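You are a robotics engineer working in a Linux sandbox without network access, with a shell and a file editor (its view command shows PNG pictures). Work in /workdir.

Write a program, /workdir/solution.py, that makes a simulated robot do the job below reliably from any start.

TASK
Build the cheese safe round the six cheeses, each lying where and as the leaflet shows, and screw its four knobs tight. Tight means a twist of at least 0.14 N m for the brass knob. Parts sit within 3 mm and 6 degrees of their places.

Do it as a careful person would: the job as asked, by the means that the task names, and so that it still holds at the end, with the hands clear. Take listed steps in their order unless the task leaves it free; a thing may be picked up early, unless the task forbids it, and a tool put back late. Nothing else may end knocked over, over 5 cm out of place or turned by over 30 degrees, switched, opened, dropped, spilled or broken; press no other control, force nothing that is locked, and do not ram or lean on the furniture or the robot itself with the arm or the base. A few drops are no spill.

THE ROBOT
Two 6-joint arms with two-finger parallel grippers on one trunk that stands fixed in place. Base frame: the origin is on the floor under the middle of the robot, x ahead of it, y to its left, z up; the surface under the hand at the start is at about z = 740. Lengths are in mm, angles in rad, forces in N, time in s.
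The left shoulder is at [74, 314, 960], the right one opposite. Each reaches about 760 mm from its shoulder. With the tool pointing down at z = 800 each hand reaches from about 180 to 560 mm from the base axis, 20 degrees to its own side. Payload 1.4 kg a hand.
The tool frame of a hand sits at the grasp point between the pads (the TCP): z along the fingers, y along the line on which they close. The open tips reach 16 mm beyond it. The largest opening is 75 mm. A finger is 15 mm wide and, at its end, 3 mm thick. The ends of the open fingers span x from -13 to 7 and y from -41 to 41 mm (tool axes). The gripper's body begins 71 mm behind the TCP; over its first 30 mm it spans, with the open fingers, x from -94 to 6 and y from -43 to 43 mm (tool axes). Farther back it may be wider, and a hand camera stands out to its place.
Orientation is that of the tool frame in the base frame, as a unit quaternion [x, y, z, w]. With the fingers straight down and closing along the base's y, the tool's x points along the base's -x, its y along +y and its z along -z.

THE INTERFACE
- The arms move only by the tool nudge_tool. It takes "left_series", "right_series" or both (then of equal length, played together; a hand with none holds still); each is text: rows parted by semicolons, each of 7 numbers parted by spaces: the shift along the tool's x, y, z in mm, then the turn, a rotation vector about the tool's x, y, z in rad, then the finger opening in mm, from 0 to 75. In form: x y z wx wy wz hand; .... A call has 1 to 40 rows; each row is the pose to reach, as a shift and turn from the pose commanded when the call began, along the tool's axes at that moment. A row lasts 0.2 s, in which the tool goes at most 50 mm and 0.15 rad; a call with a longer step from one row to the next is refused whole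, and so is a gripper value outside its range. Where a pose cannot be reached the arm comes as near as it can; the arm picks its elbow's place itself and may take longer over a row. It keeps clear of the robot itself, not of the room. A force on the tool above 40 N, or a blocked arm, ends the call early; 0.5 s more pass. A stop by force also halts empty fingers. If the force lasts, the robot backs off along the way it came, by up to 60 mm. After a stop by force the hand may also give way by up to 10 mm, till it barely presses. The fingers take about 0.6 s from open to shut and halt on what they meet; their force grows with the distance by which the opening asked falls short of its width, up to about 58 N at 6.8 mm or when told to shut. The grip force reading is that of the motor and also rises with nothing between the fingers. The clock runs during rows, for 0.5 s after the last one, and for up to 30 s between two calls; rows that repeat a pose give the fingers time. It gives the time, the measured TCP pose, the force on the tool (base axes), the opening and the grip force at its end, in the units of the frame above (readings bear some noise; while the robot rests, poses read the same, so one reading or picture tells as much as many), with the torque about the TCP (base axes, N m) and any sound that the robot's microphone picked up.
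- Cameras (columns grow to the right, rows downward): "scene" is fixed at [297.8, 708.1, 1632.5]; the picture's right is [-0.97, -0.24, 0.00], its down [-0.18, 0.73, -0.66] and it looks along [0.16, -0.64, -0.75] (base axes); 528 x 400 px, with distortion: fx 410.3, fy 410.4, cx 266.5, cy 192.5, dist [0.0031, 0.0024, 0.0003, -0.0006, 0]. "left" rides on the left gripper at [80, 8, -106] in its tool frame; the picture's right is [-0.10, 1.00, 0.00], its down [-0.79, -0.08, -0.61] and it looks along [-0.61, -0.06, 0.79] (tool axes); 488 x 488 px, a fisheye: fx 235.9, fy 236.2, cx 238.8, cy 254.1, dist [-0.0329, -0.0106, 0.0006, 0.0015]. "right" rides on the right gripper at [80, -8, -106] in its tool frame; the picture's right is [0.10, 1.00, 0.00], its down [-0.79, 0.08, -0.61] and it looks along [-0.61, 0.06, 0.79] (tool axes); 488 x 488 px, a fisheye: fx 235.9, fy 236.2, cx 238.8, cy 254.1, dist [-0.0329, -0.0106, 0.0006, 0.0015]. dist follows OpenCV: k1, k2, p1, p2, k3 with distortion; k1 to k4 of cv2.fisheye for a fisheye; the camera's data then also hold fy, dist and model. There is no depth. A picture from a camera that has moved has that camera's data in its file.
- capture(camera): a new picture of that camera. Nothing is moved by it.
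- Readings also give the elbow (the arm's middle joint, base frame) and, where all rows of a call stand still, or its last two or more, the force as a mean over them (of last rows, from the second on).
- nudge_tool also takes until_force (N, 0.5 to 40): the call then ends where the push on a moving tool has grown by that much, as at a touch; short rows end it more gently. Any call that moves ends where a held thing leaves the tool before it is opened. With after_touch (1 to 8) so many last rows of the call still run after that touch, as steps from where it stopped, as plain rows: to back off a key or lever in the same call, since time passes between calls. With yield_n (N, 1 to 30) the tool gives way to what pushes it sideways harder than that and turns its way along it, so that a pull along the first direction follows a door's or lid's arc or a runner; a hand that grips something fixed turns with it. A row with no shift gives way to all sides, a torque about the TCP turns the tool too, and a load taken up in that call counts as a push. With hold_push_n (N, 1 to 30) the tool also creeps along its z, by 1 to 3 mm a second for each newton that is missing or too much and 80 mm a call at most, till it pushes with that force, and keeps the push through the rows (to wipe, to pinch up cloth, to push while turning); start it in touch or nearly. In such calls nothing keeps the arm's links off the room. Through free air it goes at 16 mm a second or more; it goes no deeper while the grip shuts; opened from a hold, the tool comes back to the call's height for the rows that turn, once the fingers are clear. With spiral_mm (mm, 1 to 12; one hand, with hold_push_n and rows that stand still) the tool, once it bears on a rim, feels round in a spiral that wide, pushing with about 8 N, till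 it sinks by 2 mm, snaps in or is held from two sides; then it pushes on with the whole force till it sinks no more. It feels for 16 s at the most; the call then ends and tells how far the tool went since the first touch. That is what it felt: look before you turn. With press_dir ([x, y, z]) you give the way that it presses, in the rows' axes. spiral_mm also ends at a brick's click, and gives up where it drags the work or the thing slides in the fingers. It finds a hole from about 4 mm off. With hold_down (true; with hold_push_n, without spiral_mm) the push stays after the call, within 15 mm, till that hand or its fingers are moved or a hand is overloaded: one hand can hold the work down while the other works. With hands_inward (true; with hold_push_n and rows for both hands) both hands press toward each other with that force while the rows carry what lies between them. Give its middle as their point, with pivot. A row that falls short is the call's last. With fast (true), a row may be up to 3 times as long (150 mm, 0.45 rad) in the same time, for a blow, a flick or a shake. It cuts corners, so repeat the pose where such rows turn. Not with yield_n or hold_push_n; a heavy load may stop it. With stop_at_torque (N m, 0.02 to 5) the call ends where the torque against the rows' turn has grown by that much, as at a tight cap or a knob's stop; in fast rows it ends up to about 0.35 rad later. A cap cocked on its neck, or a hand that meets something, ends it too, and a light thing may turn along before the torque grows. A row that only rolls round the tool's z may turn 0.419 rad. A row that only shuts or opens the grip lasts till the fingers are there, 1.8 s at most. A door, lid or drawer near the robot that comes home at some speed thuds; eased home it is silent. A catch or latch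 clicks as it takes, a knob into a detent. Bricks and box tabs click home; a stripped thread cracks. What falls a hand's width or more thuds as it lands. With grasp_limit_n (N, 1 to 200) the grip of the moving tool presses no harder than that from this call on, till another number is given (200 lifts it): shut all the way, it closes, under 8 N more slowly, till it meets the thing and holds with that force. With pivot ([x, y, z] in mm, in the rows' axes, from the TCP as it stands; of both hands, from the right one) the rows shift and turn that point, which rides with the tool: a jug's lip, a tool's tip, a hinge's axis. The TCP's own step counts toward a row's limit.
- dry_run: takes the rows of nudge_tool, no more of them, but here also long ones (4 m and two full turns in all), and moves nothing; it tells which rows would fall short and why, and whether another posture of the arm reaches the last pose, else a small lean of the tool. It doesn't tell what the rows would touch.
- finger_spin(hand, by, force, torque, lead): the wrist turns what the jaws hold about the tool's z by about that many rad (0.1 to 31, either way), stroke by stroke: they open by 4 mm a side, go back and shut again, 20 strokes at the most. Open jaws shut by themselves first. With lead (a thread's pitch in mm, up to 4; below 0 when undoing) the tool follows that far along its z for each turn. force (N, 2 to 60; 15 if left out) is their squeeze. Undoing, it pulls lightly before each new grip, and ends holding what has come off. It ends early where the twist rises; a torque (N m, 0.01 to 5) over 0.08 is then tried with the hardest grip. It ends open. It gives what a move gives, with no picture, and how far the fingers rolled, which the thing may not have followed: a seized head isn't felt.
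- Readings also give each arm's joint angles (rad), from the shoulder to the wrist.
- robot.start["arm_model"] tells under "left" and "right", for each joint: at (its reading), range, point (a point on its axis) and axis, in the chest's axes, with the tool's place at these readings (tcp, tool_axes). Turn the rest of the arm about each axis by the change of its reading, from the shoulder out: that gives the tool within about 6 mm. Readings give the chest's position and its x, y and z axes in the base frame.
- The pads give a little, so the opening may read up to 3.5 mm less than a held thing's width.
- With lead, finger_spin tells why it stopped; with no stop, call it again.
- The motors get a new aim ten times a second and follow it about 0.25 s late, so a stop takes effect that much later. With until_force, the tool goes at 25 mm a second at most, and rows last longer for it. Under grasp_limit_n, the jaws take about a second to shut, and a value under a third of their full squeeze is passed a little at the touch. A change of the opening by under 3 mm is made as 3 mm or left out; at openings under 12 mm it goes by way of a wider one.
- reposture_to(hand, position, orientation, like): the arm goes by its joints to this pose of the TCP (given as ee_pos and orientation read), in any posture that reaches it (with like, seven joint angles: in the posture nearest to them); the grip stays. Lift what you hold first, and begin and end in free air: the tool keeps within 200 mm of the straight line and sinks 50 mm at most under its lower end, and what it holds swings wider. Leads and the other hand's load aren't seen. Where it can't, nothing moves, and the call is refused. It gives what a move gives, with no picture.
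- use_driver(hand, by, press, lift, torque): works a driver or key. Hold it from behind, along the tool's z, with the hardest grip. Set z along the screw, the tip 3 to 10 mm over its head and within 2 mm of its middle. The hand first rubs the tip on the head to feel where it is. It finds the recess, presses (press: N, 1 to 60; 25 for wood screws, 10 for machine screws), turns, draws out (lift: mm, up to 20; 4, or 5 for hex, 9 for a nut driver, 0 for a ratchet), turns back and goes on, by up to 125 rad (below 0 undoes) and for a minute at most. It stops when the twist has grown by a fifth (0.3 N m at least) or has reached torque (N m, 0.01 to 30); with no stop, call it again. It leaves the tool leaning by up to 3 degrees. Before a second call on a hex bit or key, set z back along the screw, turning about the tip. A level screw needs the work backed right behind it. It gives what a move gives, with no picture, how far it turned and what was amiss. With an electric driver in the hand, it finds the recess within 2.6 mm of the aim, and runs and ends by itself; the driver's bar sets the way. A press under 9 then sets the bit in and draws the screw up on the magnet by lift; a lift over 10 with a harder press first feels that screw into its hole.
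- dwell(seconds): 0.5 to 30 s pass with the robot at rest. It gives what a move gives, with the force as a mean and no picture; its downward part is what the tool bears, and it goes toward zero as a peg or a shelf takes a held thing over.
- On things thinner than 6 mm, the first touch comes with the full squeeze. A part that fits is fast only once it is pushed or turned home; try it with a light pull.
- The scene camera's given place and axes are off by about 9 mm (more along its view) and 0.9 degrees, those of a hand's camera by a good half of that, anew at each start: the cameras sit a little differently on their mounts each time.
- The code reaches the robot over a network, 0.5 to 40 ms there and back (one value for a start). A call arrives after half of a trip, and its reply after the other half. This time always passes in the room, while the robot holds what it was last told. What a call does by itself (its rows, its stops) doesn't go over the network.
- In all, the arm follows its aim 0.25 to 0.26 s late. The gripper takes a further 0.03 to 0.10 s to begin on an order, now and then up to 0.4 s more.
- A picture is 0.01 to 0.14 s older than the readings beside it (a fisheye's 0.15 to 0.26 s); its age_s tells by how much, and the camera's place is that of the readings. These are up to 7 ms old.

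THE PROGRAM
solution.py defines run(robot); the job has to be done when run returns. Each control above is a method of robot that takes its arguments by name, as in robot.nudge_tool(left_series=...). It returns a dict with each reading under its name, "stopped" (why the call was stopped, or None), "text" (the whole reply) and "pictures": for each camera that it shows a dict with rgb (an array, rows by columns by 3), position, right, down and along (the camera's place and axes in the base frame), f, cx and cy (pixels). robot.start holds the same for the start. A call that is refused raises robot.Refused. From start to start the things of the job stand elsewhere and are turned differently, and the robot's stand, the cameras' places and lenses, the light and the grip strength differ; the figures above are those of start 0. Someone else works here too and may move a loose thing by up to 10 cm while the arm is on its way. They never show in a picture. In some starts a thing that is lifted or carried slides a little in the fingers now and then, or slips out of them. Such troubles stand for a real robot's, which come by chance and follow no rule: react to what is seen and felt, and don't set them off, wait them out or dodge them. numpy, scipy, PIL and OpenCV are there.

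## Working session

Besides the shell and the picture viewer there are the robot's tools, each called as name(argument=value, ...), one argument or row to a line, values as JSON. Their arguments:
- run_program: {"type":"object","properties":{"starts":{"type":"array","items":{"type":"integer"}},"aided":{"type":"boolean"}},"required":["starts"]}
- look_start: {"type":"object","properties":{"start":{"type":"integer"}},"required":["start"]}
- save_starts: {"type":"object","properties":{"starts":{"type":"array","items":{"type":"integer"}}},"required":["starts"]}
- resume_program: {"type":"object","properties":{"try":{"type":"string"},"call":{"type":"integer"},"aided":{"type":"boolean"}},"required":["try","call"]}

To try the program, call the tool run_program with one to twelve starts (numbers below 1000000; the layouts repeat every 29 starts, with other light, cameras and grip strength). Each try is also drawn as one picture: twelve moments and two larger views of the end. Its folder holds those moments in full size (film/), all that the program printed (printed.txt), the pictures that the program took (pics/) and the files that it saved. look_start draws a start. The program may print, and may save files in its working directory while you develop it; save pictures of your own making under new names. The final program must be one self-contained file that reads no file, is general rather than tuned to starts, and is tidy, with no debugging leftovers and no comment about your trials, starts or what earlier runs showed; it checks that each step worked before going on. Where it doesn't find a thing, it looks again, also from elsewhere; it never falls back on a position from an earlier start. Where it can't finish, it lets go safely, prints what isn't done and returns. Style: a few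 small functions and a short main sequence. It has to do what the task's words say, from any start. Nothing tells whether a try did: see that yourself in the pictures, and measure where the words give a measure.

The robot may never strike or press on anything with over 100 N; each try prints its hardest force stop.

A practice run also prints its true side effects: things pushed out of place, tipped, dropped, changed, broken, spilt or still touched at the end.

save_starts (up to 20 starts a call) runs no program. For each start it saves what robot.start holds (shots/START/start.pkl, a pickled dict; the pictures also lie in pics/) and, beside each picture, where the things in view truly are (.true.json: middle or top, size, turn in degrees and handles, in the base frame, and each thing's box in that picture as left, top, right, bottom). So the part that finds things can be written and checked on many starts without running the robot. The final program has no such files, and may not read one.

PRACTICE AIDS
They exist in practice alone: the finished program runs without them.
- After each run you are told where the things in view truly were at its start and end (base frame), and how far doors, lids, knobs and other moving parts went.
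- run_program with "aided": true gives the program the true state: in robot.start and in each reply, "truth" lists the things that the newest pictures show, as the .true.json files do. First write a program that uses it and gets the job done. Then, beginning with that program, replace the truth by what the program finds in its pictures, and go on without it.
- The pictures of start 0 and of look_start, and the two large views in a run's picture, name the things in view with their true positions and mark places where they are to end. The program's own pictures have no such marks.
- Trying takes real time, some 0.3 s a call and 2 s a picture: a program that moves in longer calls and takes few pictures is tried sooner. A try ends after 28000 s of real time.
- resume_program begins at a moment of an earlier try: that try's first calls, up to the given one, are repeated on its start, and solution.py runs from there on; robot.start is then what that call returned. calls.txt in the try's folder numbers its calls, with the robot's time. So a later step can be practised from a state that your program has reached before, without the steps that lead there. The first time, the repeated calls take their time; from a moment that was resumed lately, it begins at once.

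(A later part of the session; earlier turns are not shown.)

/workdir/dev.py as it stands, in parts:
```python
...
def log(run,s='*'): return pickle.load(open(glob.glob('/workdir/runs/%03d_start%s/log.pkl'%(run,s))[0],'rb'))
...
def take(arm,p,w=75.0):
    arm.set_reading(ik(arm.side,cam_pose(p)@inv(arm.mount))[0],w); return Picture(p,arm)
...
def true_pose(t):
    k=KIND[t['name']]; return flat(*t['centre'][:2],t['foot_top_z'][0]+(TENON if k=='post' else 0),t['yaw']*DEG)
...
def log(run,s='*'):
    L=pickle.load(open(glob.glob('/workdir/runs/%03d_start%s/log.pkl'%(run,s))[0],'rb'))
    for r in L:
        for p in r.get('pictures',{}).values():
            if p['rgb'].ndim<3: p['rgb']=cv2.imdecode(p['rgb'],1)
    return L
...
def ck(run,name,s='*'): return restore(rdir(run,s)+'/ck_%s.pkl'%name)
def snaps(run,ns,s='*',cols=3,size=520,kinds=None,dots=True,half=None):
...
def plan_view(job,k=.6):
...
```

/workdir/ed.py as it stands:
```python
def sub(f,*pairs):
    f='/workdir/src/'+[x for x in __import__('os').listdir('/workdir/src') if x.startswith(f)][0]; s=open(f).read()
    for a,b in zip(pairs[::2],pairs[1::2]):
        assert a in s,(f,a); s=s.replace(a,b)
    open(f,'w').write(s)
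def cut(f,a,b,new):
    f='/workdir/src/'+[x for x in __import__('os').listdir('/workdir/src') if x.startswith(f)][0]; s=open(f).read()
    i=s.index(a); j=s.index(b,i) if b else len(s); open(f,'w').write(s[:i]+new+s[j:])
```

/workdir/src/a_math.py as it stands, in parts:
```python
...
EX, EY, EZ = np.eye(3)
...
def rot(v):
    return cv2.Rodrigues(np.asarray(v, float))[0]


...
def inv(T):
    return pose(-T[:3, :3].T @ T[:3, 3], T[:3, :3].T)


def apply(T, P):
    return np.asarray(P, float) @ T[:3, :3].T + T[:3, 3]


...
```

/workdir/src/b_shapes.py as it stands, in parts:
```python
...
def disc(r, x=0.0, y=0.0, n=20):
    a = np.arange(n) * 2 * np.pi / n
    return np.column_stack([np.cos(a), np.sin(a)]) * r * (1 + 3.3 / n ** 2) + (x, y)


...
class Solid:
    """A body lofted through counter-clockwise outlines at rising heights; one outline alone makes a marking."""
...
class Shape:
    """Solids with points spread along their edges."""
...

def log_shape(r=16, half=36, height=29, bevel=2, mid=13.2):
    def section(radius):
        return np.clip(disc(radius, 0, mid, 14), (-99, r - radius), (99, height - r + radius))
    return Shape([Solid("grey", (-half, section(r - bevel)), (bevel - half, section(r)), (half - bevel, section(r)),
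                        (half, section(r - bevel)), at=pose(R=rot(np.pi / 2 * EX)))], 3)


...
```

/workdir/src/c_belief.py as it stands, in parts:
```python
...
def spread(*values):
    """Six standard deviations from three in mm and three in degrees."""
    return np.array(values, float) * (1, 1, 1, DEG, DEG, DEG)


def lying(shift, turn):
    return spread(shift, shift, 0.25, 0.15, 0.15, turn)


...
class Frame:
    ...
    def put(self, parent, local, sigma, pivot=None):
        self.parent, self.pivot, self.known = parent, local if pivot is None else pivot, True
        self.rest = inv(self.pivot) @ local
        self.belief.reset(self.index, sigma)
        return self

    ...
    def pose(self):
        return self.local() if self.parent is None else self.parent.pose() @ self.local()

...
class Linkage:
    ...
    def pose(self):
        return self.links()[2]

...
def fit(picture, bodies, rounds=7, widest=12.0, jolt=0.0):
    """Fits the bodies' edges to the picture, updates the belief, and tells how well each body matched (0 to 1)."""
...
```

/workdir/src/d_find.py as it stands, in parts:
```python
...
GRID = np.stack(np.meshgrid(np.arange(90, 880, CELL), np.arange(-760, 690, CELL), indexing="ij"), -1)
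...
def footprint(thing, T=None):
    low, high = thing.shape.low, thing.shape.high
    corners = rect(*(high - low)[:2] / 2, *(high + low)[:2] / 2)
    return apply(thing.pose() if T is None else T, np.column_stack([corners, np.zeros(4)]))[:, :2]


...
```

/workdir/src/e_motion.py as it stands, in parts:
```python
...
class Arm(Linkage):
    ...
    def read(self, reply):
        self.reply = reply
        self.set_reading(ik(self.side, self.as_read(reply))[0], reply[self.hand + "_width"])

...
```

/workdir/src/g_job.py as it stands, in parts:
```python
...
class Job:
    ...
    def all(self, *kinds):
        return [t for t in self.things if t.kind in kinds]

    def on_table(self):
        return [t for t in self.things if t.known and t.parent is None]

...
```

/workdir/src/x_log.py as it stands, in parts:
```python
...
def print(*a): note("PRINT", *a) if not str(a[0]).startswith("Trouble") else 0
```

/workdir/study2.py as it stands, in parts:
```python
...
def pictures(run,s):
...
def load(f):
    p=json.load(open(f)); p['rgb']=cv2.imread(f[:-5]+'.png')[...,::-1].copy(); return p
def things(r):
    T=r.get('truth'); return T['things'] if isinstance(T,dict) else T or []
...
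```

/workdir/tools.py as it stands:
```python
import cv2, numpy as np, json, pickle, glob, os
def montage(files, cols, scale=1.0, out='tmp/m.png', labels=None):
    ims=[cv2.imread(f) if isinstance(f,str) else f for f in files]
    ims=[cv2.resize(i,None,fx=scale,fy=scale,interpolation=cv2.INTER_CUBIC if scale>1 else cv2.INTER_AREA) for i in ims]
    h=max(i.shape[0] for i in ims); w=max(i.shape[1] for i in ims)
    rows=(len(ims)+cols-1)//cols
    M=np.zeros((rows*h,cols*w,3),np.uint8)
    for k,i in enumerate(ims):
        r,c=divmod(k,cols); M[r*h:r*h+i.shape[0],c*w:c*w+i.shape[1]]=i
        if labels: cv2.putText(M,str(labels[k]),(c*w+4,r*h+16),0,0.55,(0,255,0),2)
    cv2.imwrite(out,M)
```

View /workdir/tmp/m.png

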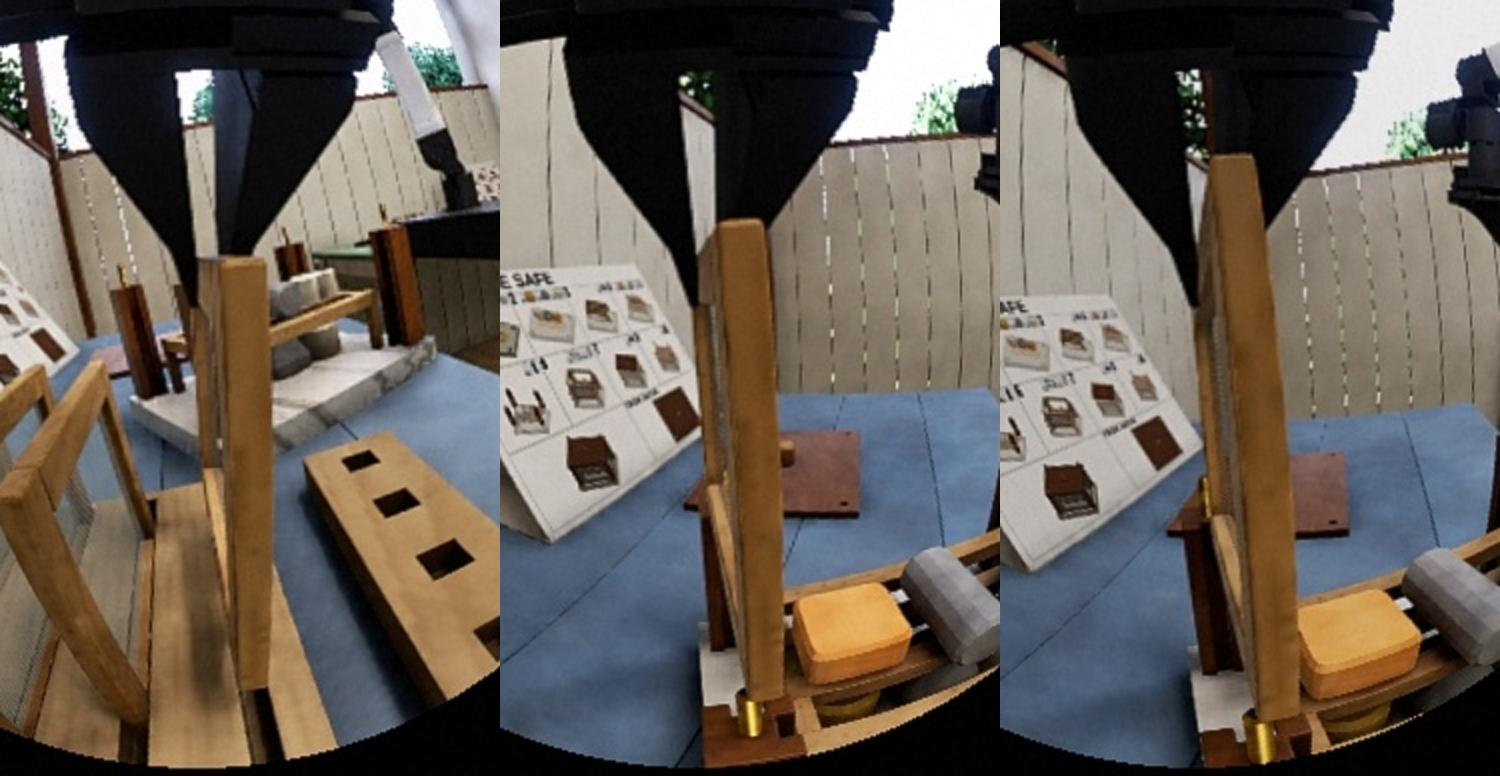

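```bash
cd /workdir && sed -n '/CHECKPOINT post/,/^\[ 47[0-9] /p' runs/033_start5/notes.txt | cut -c1-200; echo; tail -32 runs/033_start13/notes.txt | cut -c1-220; python - <<'E' 2>&1 | tail -60
from dev import *
from study2 import things
L=log(33,5)
for r in L:
    if 450<r['n']<462:
        if r['call']=='nudge_tool': print(r['n'],r['left_width'],r['left_grip_force'],r['left_wrist_force'],r['left_ee_pos'],{k:v for k,v in r['args'].items() if 'series' not in k})
        else:
          for t in things(r):
            if ('panel' in t['name']): print(r['n'],t['name'],t['centre'],t['yaw'],t['tilt'])
E
```

```text
[ 450   765] CHECKPOINT post
[ 450   765] PICK short 2.96 left 118 tilt 31.47 [546.3 315.6] -> [430.6   6.3 764.7  -0.1   0.1  82.2]
[ 452   774]   see left short 0.72/92 panel rack 0.73/180 long 0.84/99 short 0.82/131 long 0.84/96 finger+ 0.88/63 finger- 0.88/63 
[ 452   774]   moved [-1.6  0.3 -0.3  0.4 -0.1 -0.2]
[ 453   776]   at grasp [-0.4 -0.3 -0.   0.1 -0.2  0.1] lag [-0.09 -0.32 -0.15]
[ 454   778]   grip 7.4 48.8
[ 457   781]   see left short 0.66/106 finger+ 0.76/56 finger- 0.86/44 
[ 457   781]   in hand [-1.49 -0.08 -1.67 -0.34 -0.16 -0.37] lag [ 8.94 -0.05  5.67] 7.2 47.5
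[ 459   790]   see left short 0.44/95 base 0.32/117 shelf 0.20/295 pyramid 0.07/32 white 0.08/25 yellow 0.05/25 heart 0.14/81 log 0.06/80 square 0.10/94 post 0.56/129 post 0.03/41 post 0.44/45 post 0.
[ 459   790]   over [  0.7  -6.3 127.3  -1.8   1.2  -2.3]
[ 461   793]   see left short 0.38/95 base 0.30/103 shelf 0.22/294 pyramid 0.06/32 white 0.04/25 yellow 0.07/25 heart 0.20/81 log 0.11/80 square 0.10/94 post 0.22/130 post 0.03/40 post 0.35/42 post 0.
[ 464   798]   try 0 0 [  0.8  -3.  112.8  -0.6  -0.1   0. ]
[ 466   800]   see left short 0.43/92 base 0.29/98 shelf 0.24/295 pyramid 0.02/31 white 0.02/26 yellow 0.03/26 heart 0.18/79 log 0.06/78 square 0.09/94 post 0.33/130 post 0.06/42 post 0.38/34 post 0.2
[ 466   800]    -> [ -0.9  -3.3 108.6  -0.5   0.1  -0. ] [-7.87 -1.05 -5.67]
[ 470   806]   try 0 0 [  0.6  -0.4 111.9  -0.    0.   -0. ]

[ 513   892]   at grasp [ 0.  -0.5 -0.   0.1 -0.1 -0.2] lag [-0.63 -0.41 -0.95]
[ 514   894]   grip 31.2 7.4
[ 517   897]   see right log 0.58/77 finger+ 0.83/56 finger- 0.77/58 
[ 517   897]   in hand [-3.26  0.15  1.49 -0.07 -0.55 -0.4 ] lag [-0.24 -0.56  1.01] 31.2 7.8
[ 519   898]   see right log 0.58/77 base 0.85/202 shelf 0.78/392 pyramid 0.34/32 white 0.30/26 yellow 0.47/36 heart 0.64/86 finger+ 0.82/56 finger- 0.82/58 
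[ 524   905]   see right log 0.57/77 base 0.90/157 shelf 0.70/336 pyramid 0.11/10 white 0.24/21 yellow 0.23/15 heart 0.53/68 finger+ 0.71/56 finger- 0.73/58 
[ 526   908]   over [-0.1 -0.2  2.4  0.1  0.1  0.2]
[ 527   909]   down [ 0.2  0.3 -1.3  0.1  0.2  0.3] lag [-0.7  -0.13 -0.59]
[ 530   912]   see right log 0.73/75 base 0.84/197 shelf 0.74/372 pyramid 0.29/10 white 0.29/23 yellow 0.39/27 heart 0.63/76 finger+ 0.83/65 finger- 0.81/65 
[ 530   912]   left at [ 0.3  3.4 -0.5 -0.1  0.   0. ]
[ 530   912] PICK log 3.36 right 188 tilt 20.0 [419.8 -41. ] -> [420.4 -37.4 820.5   0.2  -0.  179.2]
[ 532   913]   see right log 0.74/75 finger+ 0.85/65 finger- 0.80/65 
[ 532   913]   moved [-0.  -0.7 -0.5 -0.1  0.  -0.2]
[ 534   916]   at grasp [ 0.6 -0.   0.1 -0.1  0.2  0.2] lag [-0.38 -0.05 -0.11]
[ 535   918]   grip 31.2 5.6
[ 538   921]   see right log 0.57/79 finger+ 0.83/56 finger- 0.77/58 
[ 538   921]   in hand [-1.88  0.3   1.88  0.17 -0.35 -0.32] lag [-0.67  0.13  1.33] 31.2 6.2
[ 540   923]   see right log 0.55/82 base 0.85/205 shelf 0.78/394 pyramid 0.33/33 white 0.29/26 yellow 0.46/36 heart 0.62/86 finger+ 0.84/56 finger- 0.82/59 
[ 543   927]   see right log 0.60/82 base 0.89/158 shelf 0.72/339 pyramid 0.09/11 white 0.26/21 yellow 0.30/16 heart 0.56/70 finger+ 0.73/56 finger- 0.73/59 
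[ 547   932]   over [ 0.2  1.   1.4 -0.  -0.2  0.2]
[ 548   933]   down [-0.   0.  -0.5 -0.1 -0.1  0.3] lag [-0.56 -0.71 -0.79]
[ 551   936]   see right log 0.75/76 base 0.86/208 shelf 0.76/372 pyramid 0.17/12 white 0.31/25 yellow 0.34/33 heart 0.59/79 finger+ 0.85/65 finger- 0.80/65 
[ 551   936]   left at [-0.2  3.  -0.6 -0.   0.   0. ]
[ 551   936] NOT DONE the log won't sit in its place
[ 551   936] CHECKPOINT failed
[ 552   942] final shelf [ -0.5   0.5  23.7   0.1  -0.1 179.9]
[ 552   942] final pyramid [  0.4   2.8  24.3   0.1  -0.1 -90. ]
[ 552   942] final white [-49.4   0.4  24.   -0.   -0.2 -32. ]
[ 552   942] final yellow [51.   0.2 24.1 -0.1 -0.3 29.9]
[ 552   942] final heart [-51.3  -0.1  80.6  -0.1   0.    0.7]
[ 552   942] final log [   0.2   -3.    79.4    0.     0.1 -179.6]
[ 552   942] real time 1061.85 cpu 82.36 MB 456
451 21.1 0.0 [0.6, -0.6, 0.4] [546.5, 300.4, 885.2] {'fast': False}
452 short gauze panel [550.0, 313.0, 800.0] -94.0 0
452 short gauze panel [588.0, 311.0, 800.0] -94.0 0
452 long gauze panel [626.0, 309.0, 800.0] -94.0 0
452 long gauze panel [664.0, 306.0, 800.0] -94.0 0
453 21.1 0.1 [2.5, -0.8, -0.5] [548.8, 309.8, 849.2] {}
454 7.4 48.8 [-2.0, -0.3, 0.0] [542.3, 310.6, 848.3] {'grasp_limit_n': 1.5}
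455 7.2 47.7 [-1.5, 0.0, -4.7] [533.3, 309.3, 864.8] {}
456 7.2 47.5 [0.8, -0.9, -5.2] [523.1, 305.1, 887.8] {'grasp_limit_n': 25}
457 short gauze panel [527.0, 309.0, 838.0] -94.0 4
457 short gauze panel [569.0, 306.0, 838.0] -94.0 1
457 long gauze panel [607.0, 303.0, 837.0] -94.0 1
457 long gauze panel [645.0, 300.0, 837.0] -94.0 1
458 7.4 23.6 [-2.9, 1.9, -5.4] [443.8, 11.8, 987.5] {'fast': False}
459 short gauze panel [440.0, -8.0, 943.0] 81.0 28
459 short gauze panel [395.0, 1.0, 934.0] 81.0 30
459 long gauze panel [358.0, 1.0, 932.0] 81.0 30
459 long gauze panel [320.0, 5.0, 927.0] 81.0 30
460 7.4 22.8 [0.7, 0.1, 0.2] [442.7, 10.3, 976.0] {}
461 short gauze panel [439.0, -8.0, 930.0] 83.0 25
461 short gauze panel [398.0, 17.0, 918.0] 83.0 26
461 long gauze panel [359.0, 7.0, 923.0] 83.0 26
461 long gauze panel [321.0, 11.0, 921.0] 83.0 26
```

```bash
cd /workdir && python - <<'E' 2>&1 | tail -60
from dev import *
from study2 import things
for s in (13,0,5):
  L=log(33,s); last={}
  for r in L:
    T=things(r); b=[t for t in T if 'base' in t['name']]
    for t in T:
        if b and 'cheese' in t['name'] or b and 'shelf' in t['name']:
            v=apply(inv(true_pose(b[0])),t['centre']); 
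            if np.abs(v[:2]).max()<60: last[t['name']]=(r['n'],v.round(1),t['yaw']-b[0]['yaw'],t['size'])
  print(s,*last.items(),sep='\n  ')
snaps(33,[517,524,530,532,538,551],s=13,kinds=('log',),size=500)
E
```

```text
13
  ('pyramid cheese', (552, array([-0.9, -3. , 43. ]), -180.0, [46.0, 46.0, 38.0]))
  ('round white cheese', (552, array([49. , -1.1, 41. ]), -113.0, [46.0, 46.0, 34.0]))
  ('round yellow cheese', (552, array([-51. ,   0.1,  37. ]), -142.0, [46.0, 46.0, 26.0]))
  ('slatted shelf', (552, array([ 0.,  0., 52.]), 0.0, [170.0, 120.0, 56.0]))
  ('heart cheese', (552, array([51. , -0.1, 92. ]), -180.0, [50.0, 45.0, 24.0]))
  ('log cheese', (552, array([-0.1,  3. , 94. ]), -180.0, [32.0, 72.0, 29.0]))
0
  ('pyramid cheese', (614, array([ 2.2,  0.1, 43. ]), 180.0, [46.0, 46.0, 38.0]))
  ('round white cheese', (614, array([51. , -1.7, 41. ]), 196.0, [46.0, 46.0, 34.0]))
  ('round yellow cheese', (614, array([-52.4,   1.3,  37. ]), 193.0, [46.0, 46.0, 26.0]))
  ('slatted shelf', (614, array([ 0.,  0., 52.]), 180.0, [170.0, 120.0, 56.0]))
  ('heart cheese', (614, array([52.4, -1.3, 92. ]), 180.0, [50.0, 45.0, 24.0]))
  ('log cheese', (614, array([ 0.1, -2.2, 94. ]), 180.0, [32.0, 72.0, 29.0]))
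5
  ('pyramid cheese', (922, array([-1.1,  0.9, 43. ]), -179.0, [46.0, 46.0, 38.0]))
  ('round white cheese', (922, array([52.3,  1.3, 41. ]), -194.0, [46.0, 46.0, 34.0]))
  ('round yellow cheese', (922, array([-50.5,  -0. ,  37. ]), -233.0, [46.0, 46.0, 26.0]))
  ('slatted shelf', (922, array([ 9.2, -0.7, 52. ]), -177.0, [170.0, 120.0, 56.0]))
  ('heart cheese', (457, array([49.5, -0.1, 92. ]), -179.0, [50.0, 45.0, 24.0]))
  ('log cheese', (922, array([59.4,  1.3, 94. ]), -304.0, [32.0, 72.0, 29.0]))
```

View /workdir/tmp/m.png

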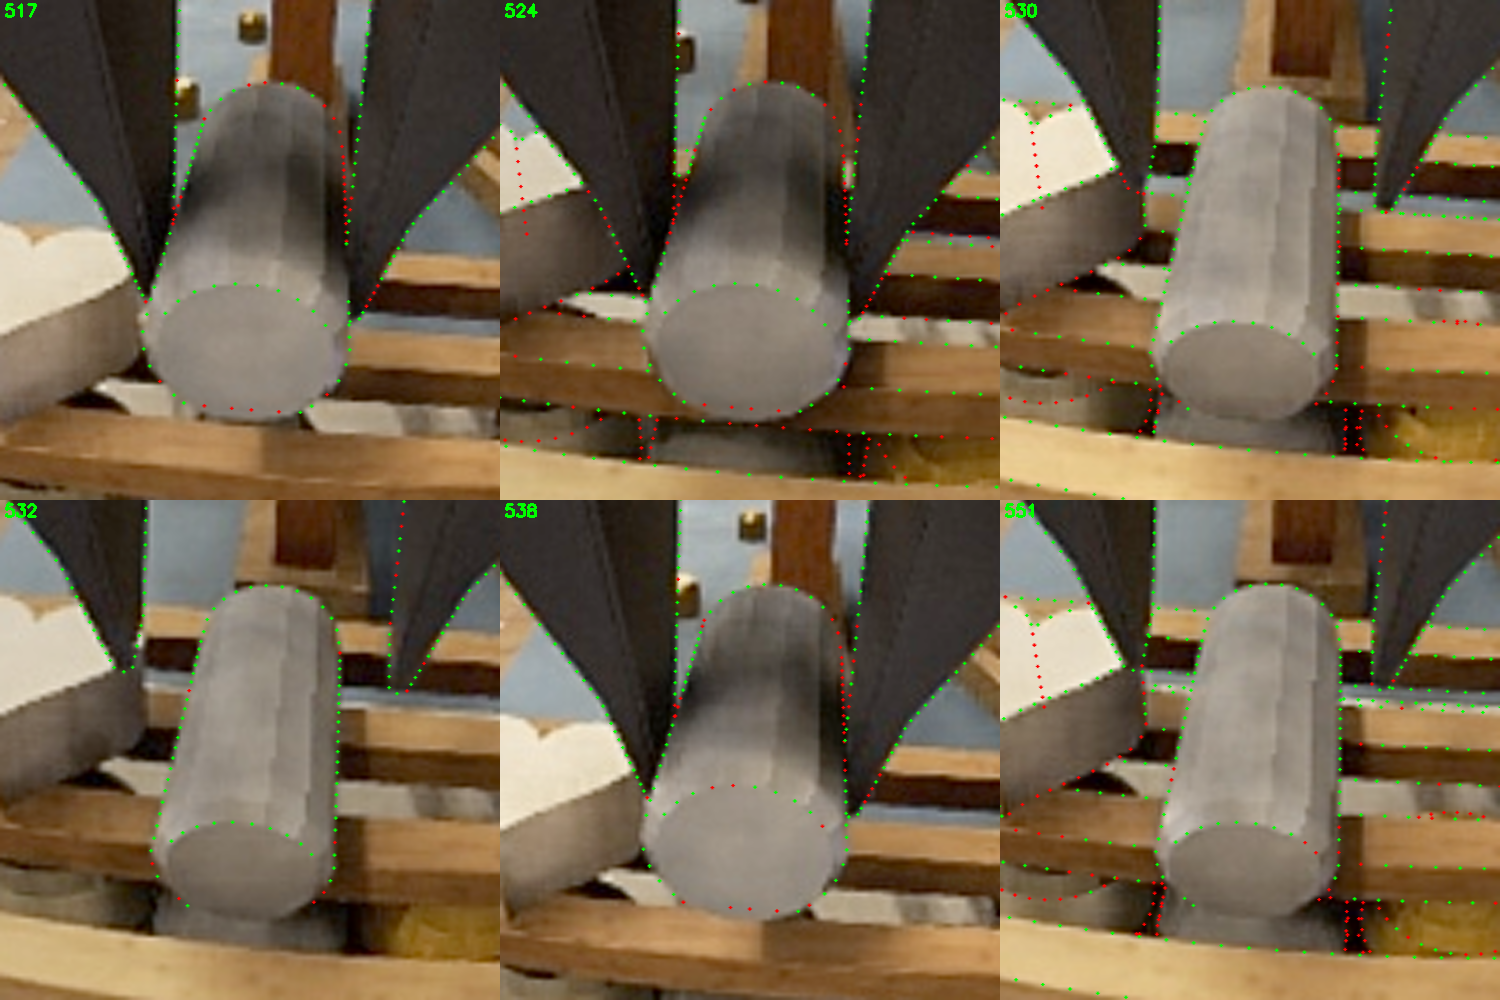

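```bash
cd /workdir && cat > rp.py <<'E'
"""Replay helpers: pictures and readings of a run"""
from dev import *
import study2
class Replay:
    def __init__(s,run,start,name):
        s.job=ck(run,name,start); s.L={r['n']:r for r in log(run,start)}; s.P={r['n']:(last,f) for r,last,f in study2.pictures(run,start)}
    def at(s,n):
        while 'left_width' not in s.L[n]: n-=1
        for a in s.job.arms: a.read(s.L[n])
    def pic(s,n):
        last,f=s.P[n]; arm=s.job.left if 'left' in os.path.basename(f) else s.job.right
        s.at(n); return take(arm,study2.load(f),last[arm.hand+'_width'])
    def truth(s,n,name): return [t for t in study2.things(s.L[n]) if name in t['name']]
E
cat > z.py <<'E'
from rp import *
import dev
def log2(r=16, half=36, height=29, bevel=2, mid=13.2, drop=2, n=14, foot=0):
    def section(radius):
        return np.clip(disc(radius, 0, mid, n), (-99, foot*(r-radius)), (99, height - r + radius))
    return Shape([Solid("grey", (-half, section(r - bevel)), (drop - half, section(r)), (half - drop, section(r)),
                        (half, section(r - bevel)), at=pose(R=rot(np.pi / 2 * EX)))], 3)
def trial(kw):
    out=[]
    R=Replay(33,13,'failed'); job=R.job; b=job.belief; t=job.all('log')[0]; t.shape=log2(**kw); arm=job.right
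    for n0,n1,n2 in ((532,535,538),):
        t.put(None,t.pose(),lying(3,2)); p=R.pic(n0); s0=fit(p,[t,*arm.parts],9)[t]; T=t.pose(); R.at(n1)
        t.put(arm,inv(arm.pose())@T,spread(1.5,.5,1.5,1,2,1),pose(10*EZ)); p=R.pic(n2); s1=fit(p,[t,*arm.parts],9)[t]
        out.append((np.round(s0,2),T[:3,3].round(1),np.round(s1,2),(b.mean[t.index]/spread(1,1,1,1,1,1)).round(1)))
    print(kw,*out[0])
for kw in (dict(foot=1),{},dict(bevel=2.5,drop=2.5),dict(bevel=1.5,drop=1.5),dict(mid=13),dict(mid=13,bevel=2.5,drop=2.5),dict(mid=13,n=20),dict(mid=13,half=35.5),dict(mid=13,half=36.5)): trial(kw)
E
python z.py 2>&1 | tail; grep -n "PICK log" -A3 runs/033_start{0,5,13}/notes.txt | grep -E "PICK|see" | cut -c1-120 | head -20
```

```text
{'foot': 1} [ 0.74 75.  ] [419.9 -40.1 819.6] [ 0.57 79.  ] [-2.1  0.3  1.6  0.2 -0.7 -0.3]
{} [ 0.74 75.  ] [419.9 -40.1 819.6] [ 0.58 81.  ] [-1.6  0.2  1.2  0.4 -0.5 -0.3]
{'bevel': 2.5, 'drop': 2.5} [ 0.73 76.  ] [419.9 -39.9 819.7] [ 0.6 79. ] [-0.9  0.2  0.3 -0.6 -0.2  0.2]
{'bevel': 1.5, 'drop': 1.5} [ 0.69 77.  ] [419.9 -40.9 819.7] [ 0.56 83.  ] [-2.5  0.3  2.1  0.6 -0.8 -0.3]
{'mid': 13} [ 0.74 75.  ] [419.9 -40.1 819.7] [ 0.58 81.  ] [-1.5  0.2  1.   0.4 -0.5 -0.2]
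{'mid': 13, 'bevel': 2.5, 'drop': 2.5} [ 0.74 76.  ] [419.9 -39.8 819.7] [ 0.59 74.  ] [-0.7  0.1  0.  -0.4 -0.1  0.1]
{'mid': 13, 'n': 20} [ 0.73 65.  ] [419.9 -40.2 819.7] [ 0.6 70. ] [-1.4  0.2  1.   0.1 -0.5  0.1]
{'mid': 13, 'half': 35.5} [ 0.74 75.  ] [419.7 -40.8 819.8] [ 0.6 79. ] [-1.5  0.1  1.   0.2 -0.7 -0.1]
{'mid': 13, 'half': 36.5} [ 0.74 77.  ] [420.  -39.5 819.6] [ 0.58 83.  ] [-1.5  0.3  1.   0.4 -0.4 -0.5]
runs/033_start0/notes.txt:25:[  46   110] PICK log 3.54 left 201 tilt 30.0 [479.  -50.4] -> [468. 521. 740.   0.   0. 12
runs/033_start0/notes.txt-26-[  49   120]   see left log 0.79/82 finger+ 0.81/65 finger- 0.81/65 
runs/033_start0/notes.txt:165:[ 280   479] PICK log 3.65 left 203 tilt 30.0 [468.1 520.7] -> [484.2 -26.9 820.    0.    
runs/033_start0/notes.txt-166-[ 282   485]   see left log 0.73/71 finger+ 0.88/65 finger- 0.83/65 
runs/033_start5/notes.txt:25:[  46   114] PICK log 3.01 right 186 tilt 20.0 [307.7 -53.8] -> [ 363. -592.  740.    0.   
runs/033_start5/notes.txt-26-[  49   124]   see right log 0.84/82 finger+ 0.86/65 finger- 0.83/65 
runs/033_start5/notes.txt:165:[ 269   484] PICK log 2.47 right 188 tilt 20.0 [ 363.  -592.7] -> [332.   19.5 820.6   0. 
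runs/033_start5/notes.txt-166-[ 272   494]   see right log 0.74/82 finger+ 0.87/65 finger- 0.88/65 
runs/033_start5/notes.txt:178:[ 292   523] PICK log 3.26 right 188 tilt 20.0 [332.9  16.2] -> [332.1  19.4 820.6   0.1  
runs/033_start5/notes.txt-179-[ 294   524]   see right log 0.78/76 finger+ 0.82/65 finger- 0.83/65 
runs/033_start13/notes.txt:25:[  46   106] PICK log 3.39 right 201 tilt 30.0 [418.6 -10.1] -> [ 342. -760.  740.    0.  
runs/033_start13/notes.txt-26-[  48   111]   see right log 0.80/82 finger+ 0.78/65 finger- 0.87/65 
runs/033_start13/notes.txt:261:[ 442   797] PICK log 2.65 right 188 tilt 20.0 [ 342.  -759.3] -> [420.3 -37.1 820.5   0.
runs/033_start13/notes.txt-262-[ 444   804]   see right log 0.86/16 finger+ 0.90/65 finger- 0.91/65 
runs/033_start13/notes.txt:274:[ 465   836] PICK log 3.36 right 188 tilt 20.0 [420.7 -39.9] -> [420.3 -37.3 820.5   0.2 
runs/033_start13/notes.txt-275-[ 467   837]   see right log 0.78/77 finger+ 0.83/65 finger- 0.82/65 
runs/033_start13/notes.txt:287:[ 488   862] PICK log 3.36 right 188 tilt 20.0 [419.2 -39.9] -> [420.3 -37.3 820.5   0.2 
runs/033_start13/notes.txt-288-[ 490   863]   see right log 0.74/76 finger+ 0.86/65 finger- 0.80/65 
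runs/033_start13/notes.txt:300:[ 509   886] PICK log 3.36 right 188 tilt 20.0 [420.6 -40.7] -> [420.4 -37.4 820.5   0.2 
runs/033_start13/notes.txt-301-[ 511   888]   see right log 0.68/76 finger+ 0.86/65 finger- 0.78/65 
```

```bash
cd /workdir && cat > z.py <<'E'
from ed import *
sub('b_','def log_shape(r=16, half=36, height=29, bevel=2, mid=13.2):','def log_shape(r=16, half=36, height=29, bevel=2.7, mid=13):',
 'np.clip(disc(radius, 0, mid, 14), (-99, r - radius), (99, height - r + radius))','np.clip(disc(radius, 0, mid, 14), (-99, 0), (99, height - r + radius))')
E
python z.py; cat > z.py <<'E'
from dev import *
ims=[];lab=[]
for run,ss in ((33,(0,5,10,13,20,23)),(20,(2,4,11,17)),(24,(9,18))):
  for s in ss:
    job=ck(run,'survey',s); ims.append(plan_view(job,.35)); lab.append(s)
    x=GRID[...,0]; y=GRID[...,1]
    print(s,'things x',min(footprint(t)[:,0].min() for t in job.on_table()).round(),'y',min(footprint(t)[:,1].min() for t in job.on_table()).round(),max(footprint(t)[:,1].max() for t in job.on_table()).round(),'table x',x[job.table].min(),x[job.table].max(),'y',y[job.table].min(),y[job.table].max())
montage(ims,3,labels=lab)
E
python z.py 2>&1 | tail -20
```

```text
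0 things x 349.0 y -550.0 428.0 table x 321.0 879.0 y -715.0 611.0
5 things x 260.0 y -524.0 465.0 table x 90.0 879.0 y -661.0 689.0
10 things x 286.0 y -486.0 416.0 table x 276.0 879.0 y -715.0 611.0
13 things x 288.0 y -665.0 438.0 table x 279.0 879.0 y -760.0 563.0
20 things x 297.0 y -623.0 306.0 table x 324.0 879.0 y -760.0 512.0
23 things x 330.0 y -669.0 329.0 table x 324.0 879.0 y -760.0 512.0
2 things x 198.0 y -550.0 426.0 table x 180.0 876.0 y -760.0 563.0
4 things x 197.0 y -590.0 459.0 table x 90.0 879.0 y -760.0 689.0
11 things x 228.0 y -456.0 471.0 table x 228.0 879.0 y -664.0 665.0
17 things x 241.0 y -418.0 578.0 table x 231.0 879.0 y -661.0 662.0
9 things x 294.0 y -607.0 341.0 table x 273.0 879.0 y -760.0 464.0
18 things x 286.0 y -534.0 465.0 table x 279.0 879.0 y -712.0 617.0
```

View /workdir/tmp/m.png

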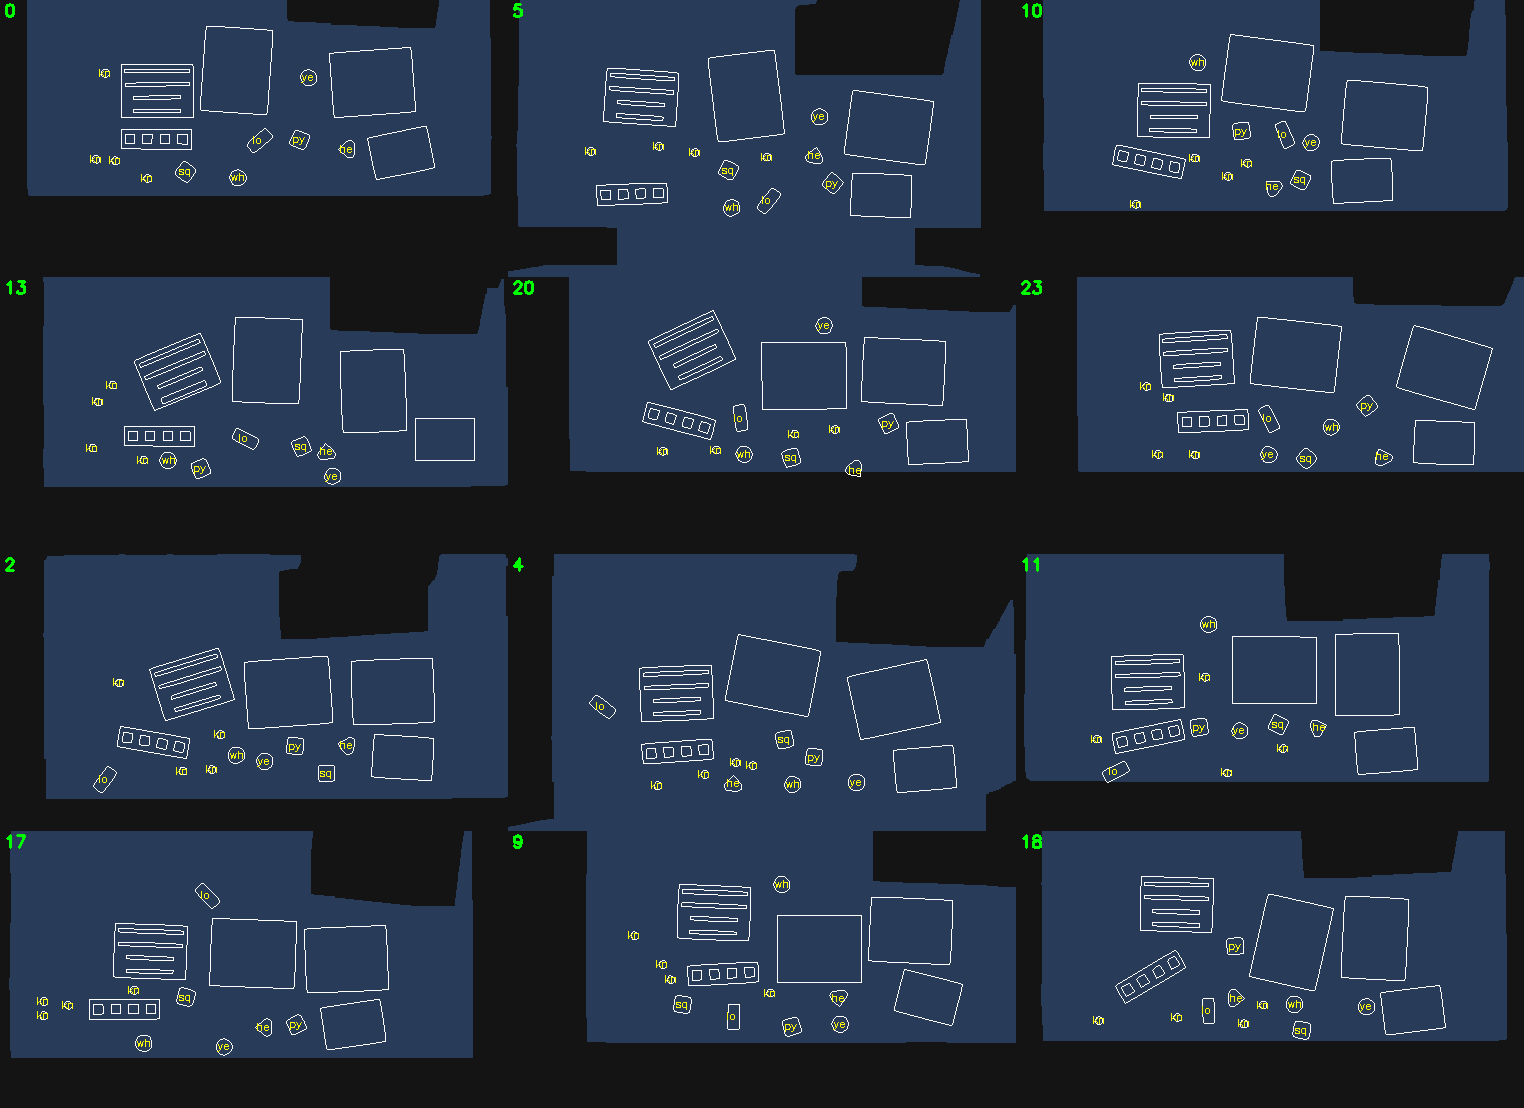

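```bash
cd /workdir && for s in 0 5 13; do echo == $s; sed -n '/CHECKPOINT based/,/CHECKPOINT square/p' runs/033_start$s/notes.txt | grep -E "PICK|in hand|  over|  down|left at" | sed -E 's/^\[ *([0-9]+) +[0-9]+\] +//; s/ lag.*//; s/ +/ /g' | awk '/^PICK/{printf "\n%s %s t%s",$2,$4,$7; next}{printf " | %s",$0}' | sed -E 's/(in hand|over|down|left at) \[ ?([^ ]+ [^ ]+ [^ ]+)[^]]*\]/\1 \2/g' | cut -c1-150; echo; done 2>&1 | head -50
```

```text
== 0

pyramid right t30.0 | in hand 0.3 0.02 -2.82 | over -0.2 0.6 2.4 | down -0.3 0.6 -0.7 | left at -0. 0.3 -0.1
white right t30.0 | in hand 1.2 0.03 -0.07 | over -0. 0.3 2.3 | down 1.3 1.2 0.4 | left at -0.4 0.4 0.1
yellow right t40.0 | in hand 0.26 0.03 -2.95 | over -0. -0.5 2.4 | down -0.1 0.4 -0.4 | left at 0.8 -1.9 0.
shelf right t30.0 | in hand 1.28 0.1 -0.66 | over -0.7 0.5 2.8 | down 0.5 -0. -0.4 | left at -0.2 -0.2 -0.
heart right t20.0 | in hand 1.09 0.07 -0.06 | over 0.2 0.3 2.6 | down 0.2 0.2 1.5 | left at -0.3 0.7 2.8
heart left t30.0 | in hand -1.04 -0.18 1.18 | over 0.6 -1.2 4.8 | down -0. -0.3 1.5 | left at -0. 0.9 0.1
log left t30.0 | in hand -2.48 0.01 -2.05 | over 0.8 -0.8 4.1 | down 0.7 -0.1 -0. | left at -0.8 1.9 -0.5
square right t40.0 | in hand 0.93 0.4 -0.48 | over 0.1 -0.4 2.2 | down 1. 0.3 -0.5 | left at 1. 0.8 -0.
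square right t40.0 | in hand 1.02 0.28 -1.12 | over 0.3 -0.3 2.8 | down -0. 0.1 1.7 | left at 0.9 -1.6 -0.1

== 5

pyramid right t10.0 | in hand -0.09 0.01 -1. | over 0.5 -0.2 2.7 | down 0.9 -0.4 0.6 | left at -1.2 -0.4 -0.
white left t0.0 | in hand -0.76 -0.22 0.15 | over -0. 0.5 2. | down -0. -0.5 -0.4 | left at -0.9 -0.3 0.1
yellow right t20.0 | in hand -2.37 0.01 0.67 | over 0.3 -0.3 2.5 | down -0.8 -0.6 -0.8 | left at -0.8 0.3 0.2
shelf right t20.0 | in hand -0.35 0.07 -0.99 | over 0.6 -0.6 2.7 | down 0.7 -0.9 0.8 | left at -0.7 -0. 0.
heart left t40.0 | in hand -1.13 -0.08 0.4 | over -0.2 0.2 2.2 | down 0.9 -1.3 0.5 | left at 0.9 0.6 0.
log right t20.0 | in hand -1.66 0.18 -0.27 | over 0.2 0.1 2.4 | down -0.2 -0.3 0.6 | left at -1. 3.3 -0.6
log right t20.0 | in hand -1.57 0.2 1.51 | over 0.2 -0.2 2.3 | down -0.2 -0.6 0.1 | left at -0.2 2.4 -0.6
square left t20.0 | in hand -0.49 0.05 -0.74 | over 0.7 -0.1 2.4 | down 0.2 0.3 -0.2 | left at -1.4 0.7 0.2

== 13

pyramid left t20.0 | in hand 0.78 -0.16 0.6 | over -0.5 0.1 0.8 | down -0.3 0.6 -0.6 | left at -1.3 -0.1 -0.
white left t40.0 | in hand 0.55 0.04 -0.12 | over -0.2 0.3 2.9 | down 1.9 0.4 0.8 | left at -1.1 0.2 0.2
yellow right t20.0 | in hand -0.68 -0. 1.29 | over -2.1 0.3 1.6 | down -0.3 0.1 -0.2 | left at -1.2 1.5 -0.
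yellow right t20.0 | in hand -1.55 0.02 0.9 | over -0.2 0.1 2.3 | down -0.1 0.1 -0.2 | left at -1. 0.6 0.2
shelf right t20.0 | in hand -1.73 0.03 0.41 | over -1.9 -0.9 4.2 | down -0.3 0.4 0.6 | left at 0.7 -0.5 -0.
heart right t10.0 | in hand -1.8 0.12 -0.19 | over 0.2 -0.3 1.9 | down -0.4 -0. -0.4 | left at -0.1 0.8 0.1
heart right t20.0 | in hand -2.22 -0.09 -0.27 | over 0.1 -0.2 1.8 | down 0.1 1.1 -0.2 | left at 0.8 -0.7 0.1
log right t20.0 | in hand -3.39 0.22 0.47 | over -1.1 -0.9 3.4 | down -0.4 -0.4 0.7 | left at -0. 3.1 -0.7
log right t20.0 | in hand -1.9 0.17 -0.24 | over -0.2 -0.1 3.2 | down 0.9 0.6 -0.4 | left at 0.2 2.1 -0.6
log right t20.0 | in hand -2.09 0.19 1.24 | over -1.2 -0.1 2.5 | down -0.1 0.6 -1.4 | left at -0.2 2.7 -0.6
log right t20.0 | in hand -3.26 0.15 1.49 | over -0.1 -0.2 2.4 | down 0.2 0.3 -1.3 | left at 0.3 3.4 -0.5
log right t20.0 | in hand -1.88 0.3 1.88 | over 0.2 1. 1.4 | down -0. 0. -0.5 | left at -0.2 3. -0.6
```

```bash
cd /workdir && python - <<'E' 2>&1 | tail -60
from dev import *
from study2 import things
for s in (13,0):
  L=log(33,s); last={}
  for r in L:
    T=things(r); b=[t for t in T if 'base' in t['name']]
    for t in T:
        if b and ('cheese' in t['name'] or 'shelf' in t['name']) and r['call']=='capture' and r['n']>(270 if s==13 else 100):
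            v=apply(inv(true_pose(b[0])),t['centre'])
            if np.abs(v[:2]).max()<60 and t['foot_top_z'][0] in(764,820) and (t['name'] not in last or np.abs(v-last[t['name']]).max()>.5): print(s,r['n'],t['name'],v.round(1),'base',b[0]['centre'],b[0]['yaw']); last[t['name']]=v
E
grep -E "PICK|left at" runs/033_start13/notes.txt | sed -n 9,24p | cut -c1-100
```

```text
13 306 pyramid cheese [-0.9 -3.  43. ] base [425.0, -38.0, 752.0] 179.0
13 323 round white cheese [49.  -1.1 41. ] base [425.0, -38.0, 752.0] 179.0
13 356 round yellow cheese [-50.   -0.9  37. ] base [425.0, -38.0, 752.0] 179.0
13 378 round yellow cheese [-51.    0.1  37. ] base [425.0, -38.0, 752.0] 179.0
13 390 slatted shelf [  1.   0. 109.] base [425.0, -38.0, 752.0] 179.0
13 402 slatted shelf [ 0.  0. 52.] base [425.0, -38.0, 752.0] 179.0
13 442 heart cheese [51.  -0.1 92. ] base [425.0, -38.0, 752.0] 179.0
13 465 log cheese [-0.1  3.  94. ] base [425.0, -38.0, 752.0] 179.0
13 488 log cheese [ 0.9  3.  94. ] base [425.0, -38.0, 752.0] 179.0
13 509 log cheese [-0.1  3.  94. ] base [425.0, -38.0, 752.0] 179.0
13 530 log cheese [-0.1  4.  94. ] base [425.0, -38.0, 752.0] 179.0
13 551 log cheese [-0.1  3.  94. ] base [425.0, -38.0, 752.0] 179.0
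0 159 pyramid cheese [ 2.2  0.1 43. ] base [493.0, -29.0, 752.0] -155.0
0 183 round white cheese [51.  -1.7 41. ] base [493.0, -29.0, 752.0] -155.0
0 208 round yellow cheese [-52.    2.2  37. ] base [493.0, -29.0, 752.0] -155.0
0 230 slatted shelf [ 0.  0. 52.] base [493.0, -29.0, 752.0] -155.0
0 248 heart cheese [46.5  2.6 92. ] base [493.0, -29.0, 752.0] -155.0
0 280 heart cheese [52.4 -1.3 92. ] base [493.0, -29.0, 752.0] -155.0
0 303 log cheese [ 0.1 -2.2 94. ] base [493.0, -29.0, 752.0] -155.0
0 496 round yellow cheese [-52.4   1.3  37. ] base [493.0, -29.0, 752.0] -155.0
[ 331   635] PICK yellow 1.62 right 214 tilt 20.0 [ 312.1 -259.5] -> [471.6 -38.3 764.3  -0.1   0.1 
[ 356   674]   left at [-1.2  1.5 -0.  -0.  -0.1  0.1]
[ 356   674] PICK yellow 1.81 right 214 tilt 20.0 [469.6 -37.1] -> [471.7 -37.8 764.3  -0.1   0.2  2
[ 378   698]   left at [-1.   0.6  0.2 -0.  -0.1  0.8]
[ 378   698] PICK shelf 1.23 right 14 tilt 20.0 [ 417.2 -580.8] -> [419.8 -37.1 764.5   0.2   0.1 17
[ 402   732]   left at [ 0.7 -0.5 -0.  -0.   0.  -0. ]
[ 402   732] PICK heart 3.3 right 39 tilt 10.0 [ 383.3 -241. ] -> [ 405. -550.  740.    0.    0.  15
[ 421   759]   left at [-0.1  0.8  0.1 -0.  -0.  -0.1]
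[ 421   759] PICK heart 1.29 right 12 tilt 20.0 [ 405.1 -550.9] -> [368.1 -36.1 820.6  -0.1   0.1  -
[ 442   797]   left at [ 0.8 -0.7  0.1  0.   0.   0.1]
[ 442   797] PICK log 2.65 right 188 tilt 20.0 [ 342.  -759.3] -> [420.3 -37.1 820.5   0.2   0.1 179
[ 465   836]   left at [-0.   3.1 -0.7 -0.1  0.   0.4]
[ 465   836] PICK log 3.36 right 188 tilt 20.0 [420.7 -39.9] -> [420.3 -37.3 820.5   0.2   0.  179.2
[ 488   862]   left at [ 0.2  2.1 -0.6 -0.1  0.   0.2]
[ 488   862] PICK log 3.36 right 188 tilt 20.0 [419.2 -39.9] -> [420.3 -37.3 820.5   0.2   0.  179.2
[ 509   886]   left at [-0.2  2.7 -0.6 -0.1  0.   0.1]
```

```bash
cd /workdir && sed -n '/CHECKPOINT based/,/CHECKPOINT white/p' runs/033_start13/notes.txt | cut -c1-150; python - <<'E' 2>&1 | tail
from dev import *
snaps(33,[293,298,306,315,318,323][:3],s=13,kinds=('base','pyramid'),size=500,half=110)
E
```

```text
[ 280   559] CHECKPOINT based
[ 280   559] PICK pyramid 1.21 left 12 tilt 20.0 [333.1 117.6] -> [413.8 -38.1 764.   -0.   -0.  -91.3]
[ 283   567]   see left pyramid 0.80/96 finger+ 0.78/62 finger- 0.87/62 
[ 283   567]   moved [ 1.9 -2.2  0.1  0.  -0.1 -1. ]
[ 287   573]   at grasp [ 0.7 -0.7  0.4  0.3  0.2  0.1] lag [2.99 0.8  1.59]
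[ 288   574]   grip 45.3 6.7
[ 291   577]   see left pyramid 0.62/92 finger+ 0.68/54 finger- 0.80/53 
[ 291   577]   in hand [ 0.78 -0.16  0.6   0.05 -1.26 -0.36] lag [2.48 1.8  1.96] 45.3 6.7
[ 293   583]   see left pyramid 0.63/91 base 0.89/283 finger+ 0.74/54 finger- 0.80/53 
[ 298   589]   see left pyramid 0.51/90 base 0.80/280 finger+ 0.79/55 finger- 0.84/53 
[ 302   594]   over [-0.5  0.1  0.8  0.2  0.1  0.1]
[ 303   596]   down [-0.3  0.6 -0.6  0.4 -0.1  0.1] lag [3.71 0.74 0.9 ]
[ 306   598]   see left pyramid 0.64/88 base 0.87/323 finger+ 0.81/62 finger- 0.83/62 
[ 306   598]   left at [-1.3 -0.1 -0.   0.  -0.   0.2]
[ 306   598] CHECKPOINT pyramid
[ 306   598] PICK white 2.63 left 46 tilt 40.0 [356.5 211.3] -> [369.4 -35.8 764.1  -0.1  -0.1 -30.9]
[ 308   605]   see left white 0.67/72 finger+ 0.71/62 finger- 0.78/62 
[ 308   605]   moved [ 1.5 -1.7  0.1  0.  -0.   0.3]
[ 312   610]   at grasp [ 1.1  1.   0.1 -0.2 -0.1 -0.1] lag [3.88 0.46 2.71]
[ 313   613]   grip 45.3 6.8
[ 316   616]   see left white 0.48/71 finger+ 0.67/48 finger- 0.64/48 
[ 316   616]   in hand [ 0.55  0.04 -0.12  0.23 -0.44 -0.18] lag [2.43 0.67 2.69] 45.3 7.6
[ 318   619]   see left white 0.49/60 base 0.52/271 pyramid 0.53/35 finger+ 0.90/48 finger- 0.86/47 
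[ 323   625]   see left white 0.26/71 base 0.61/220 pyramid 0.48/14 finger+ 0.83/48 finger- 0.81/47 
[ 327   630]   over [-0.2  0.3  2.9  0.2 -0.1  0. ]
[ 328   632]   down [ 1.9  0.4  0.8  0.1 -0.3  0. ] lag [ 2.39 -0.03 -0.29]
[ 331   635]   see left white 0.40/64 base 0.72/245 pyramid 0.90/43 finger+ 0.82/62 finger- 0.85/62 
[ 331   635]   left at [-1.1  0.2  0.2  0.  -0.  -1.1]
[ 331   635] CHECKPOINT white
```

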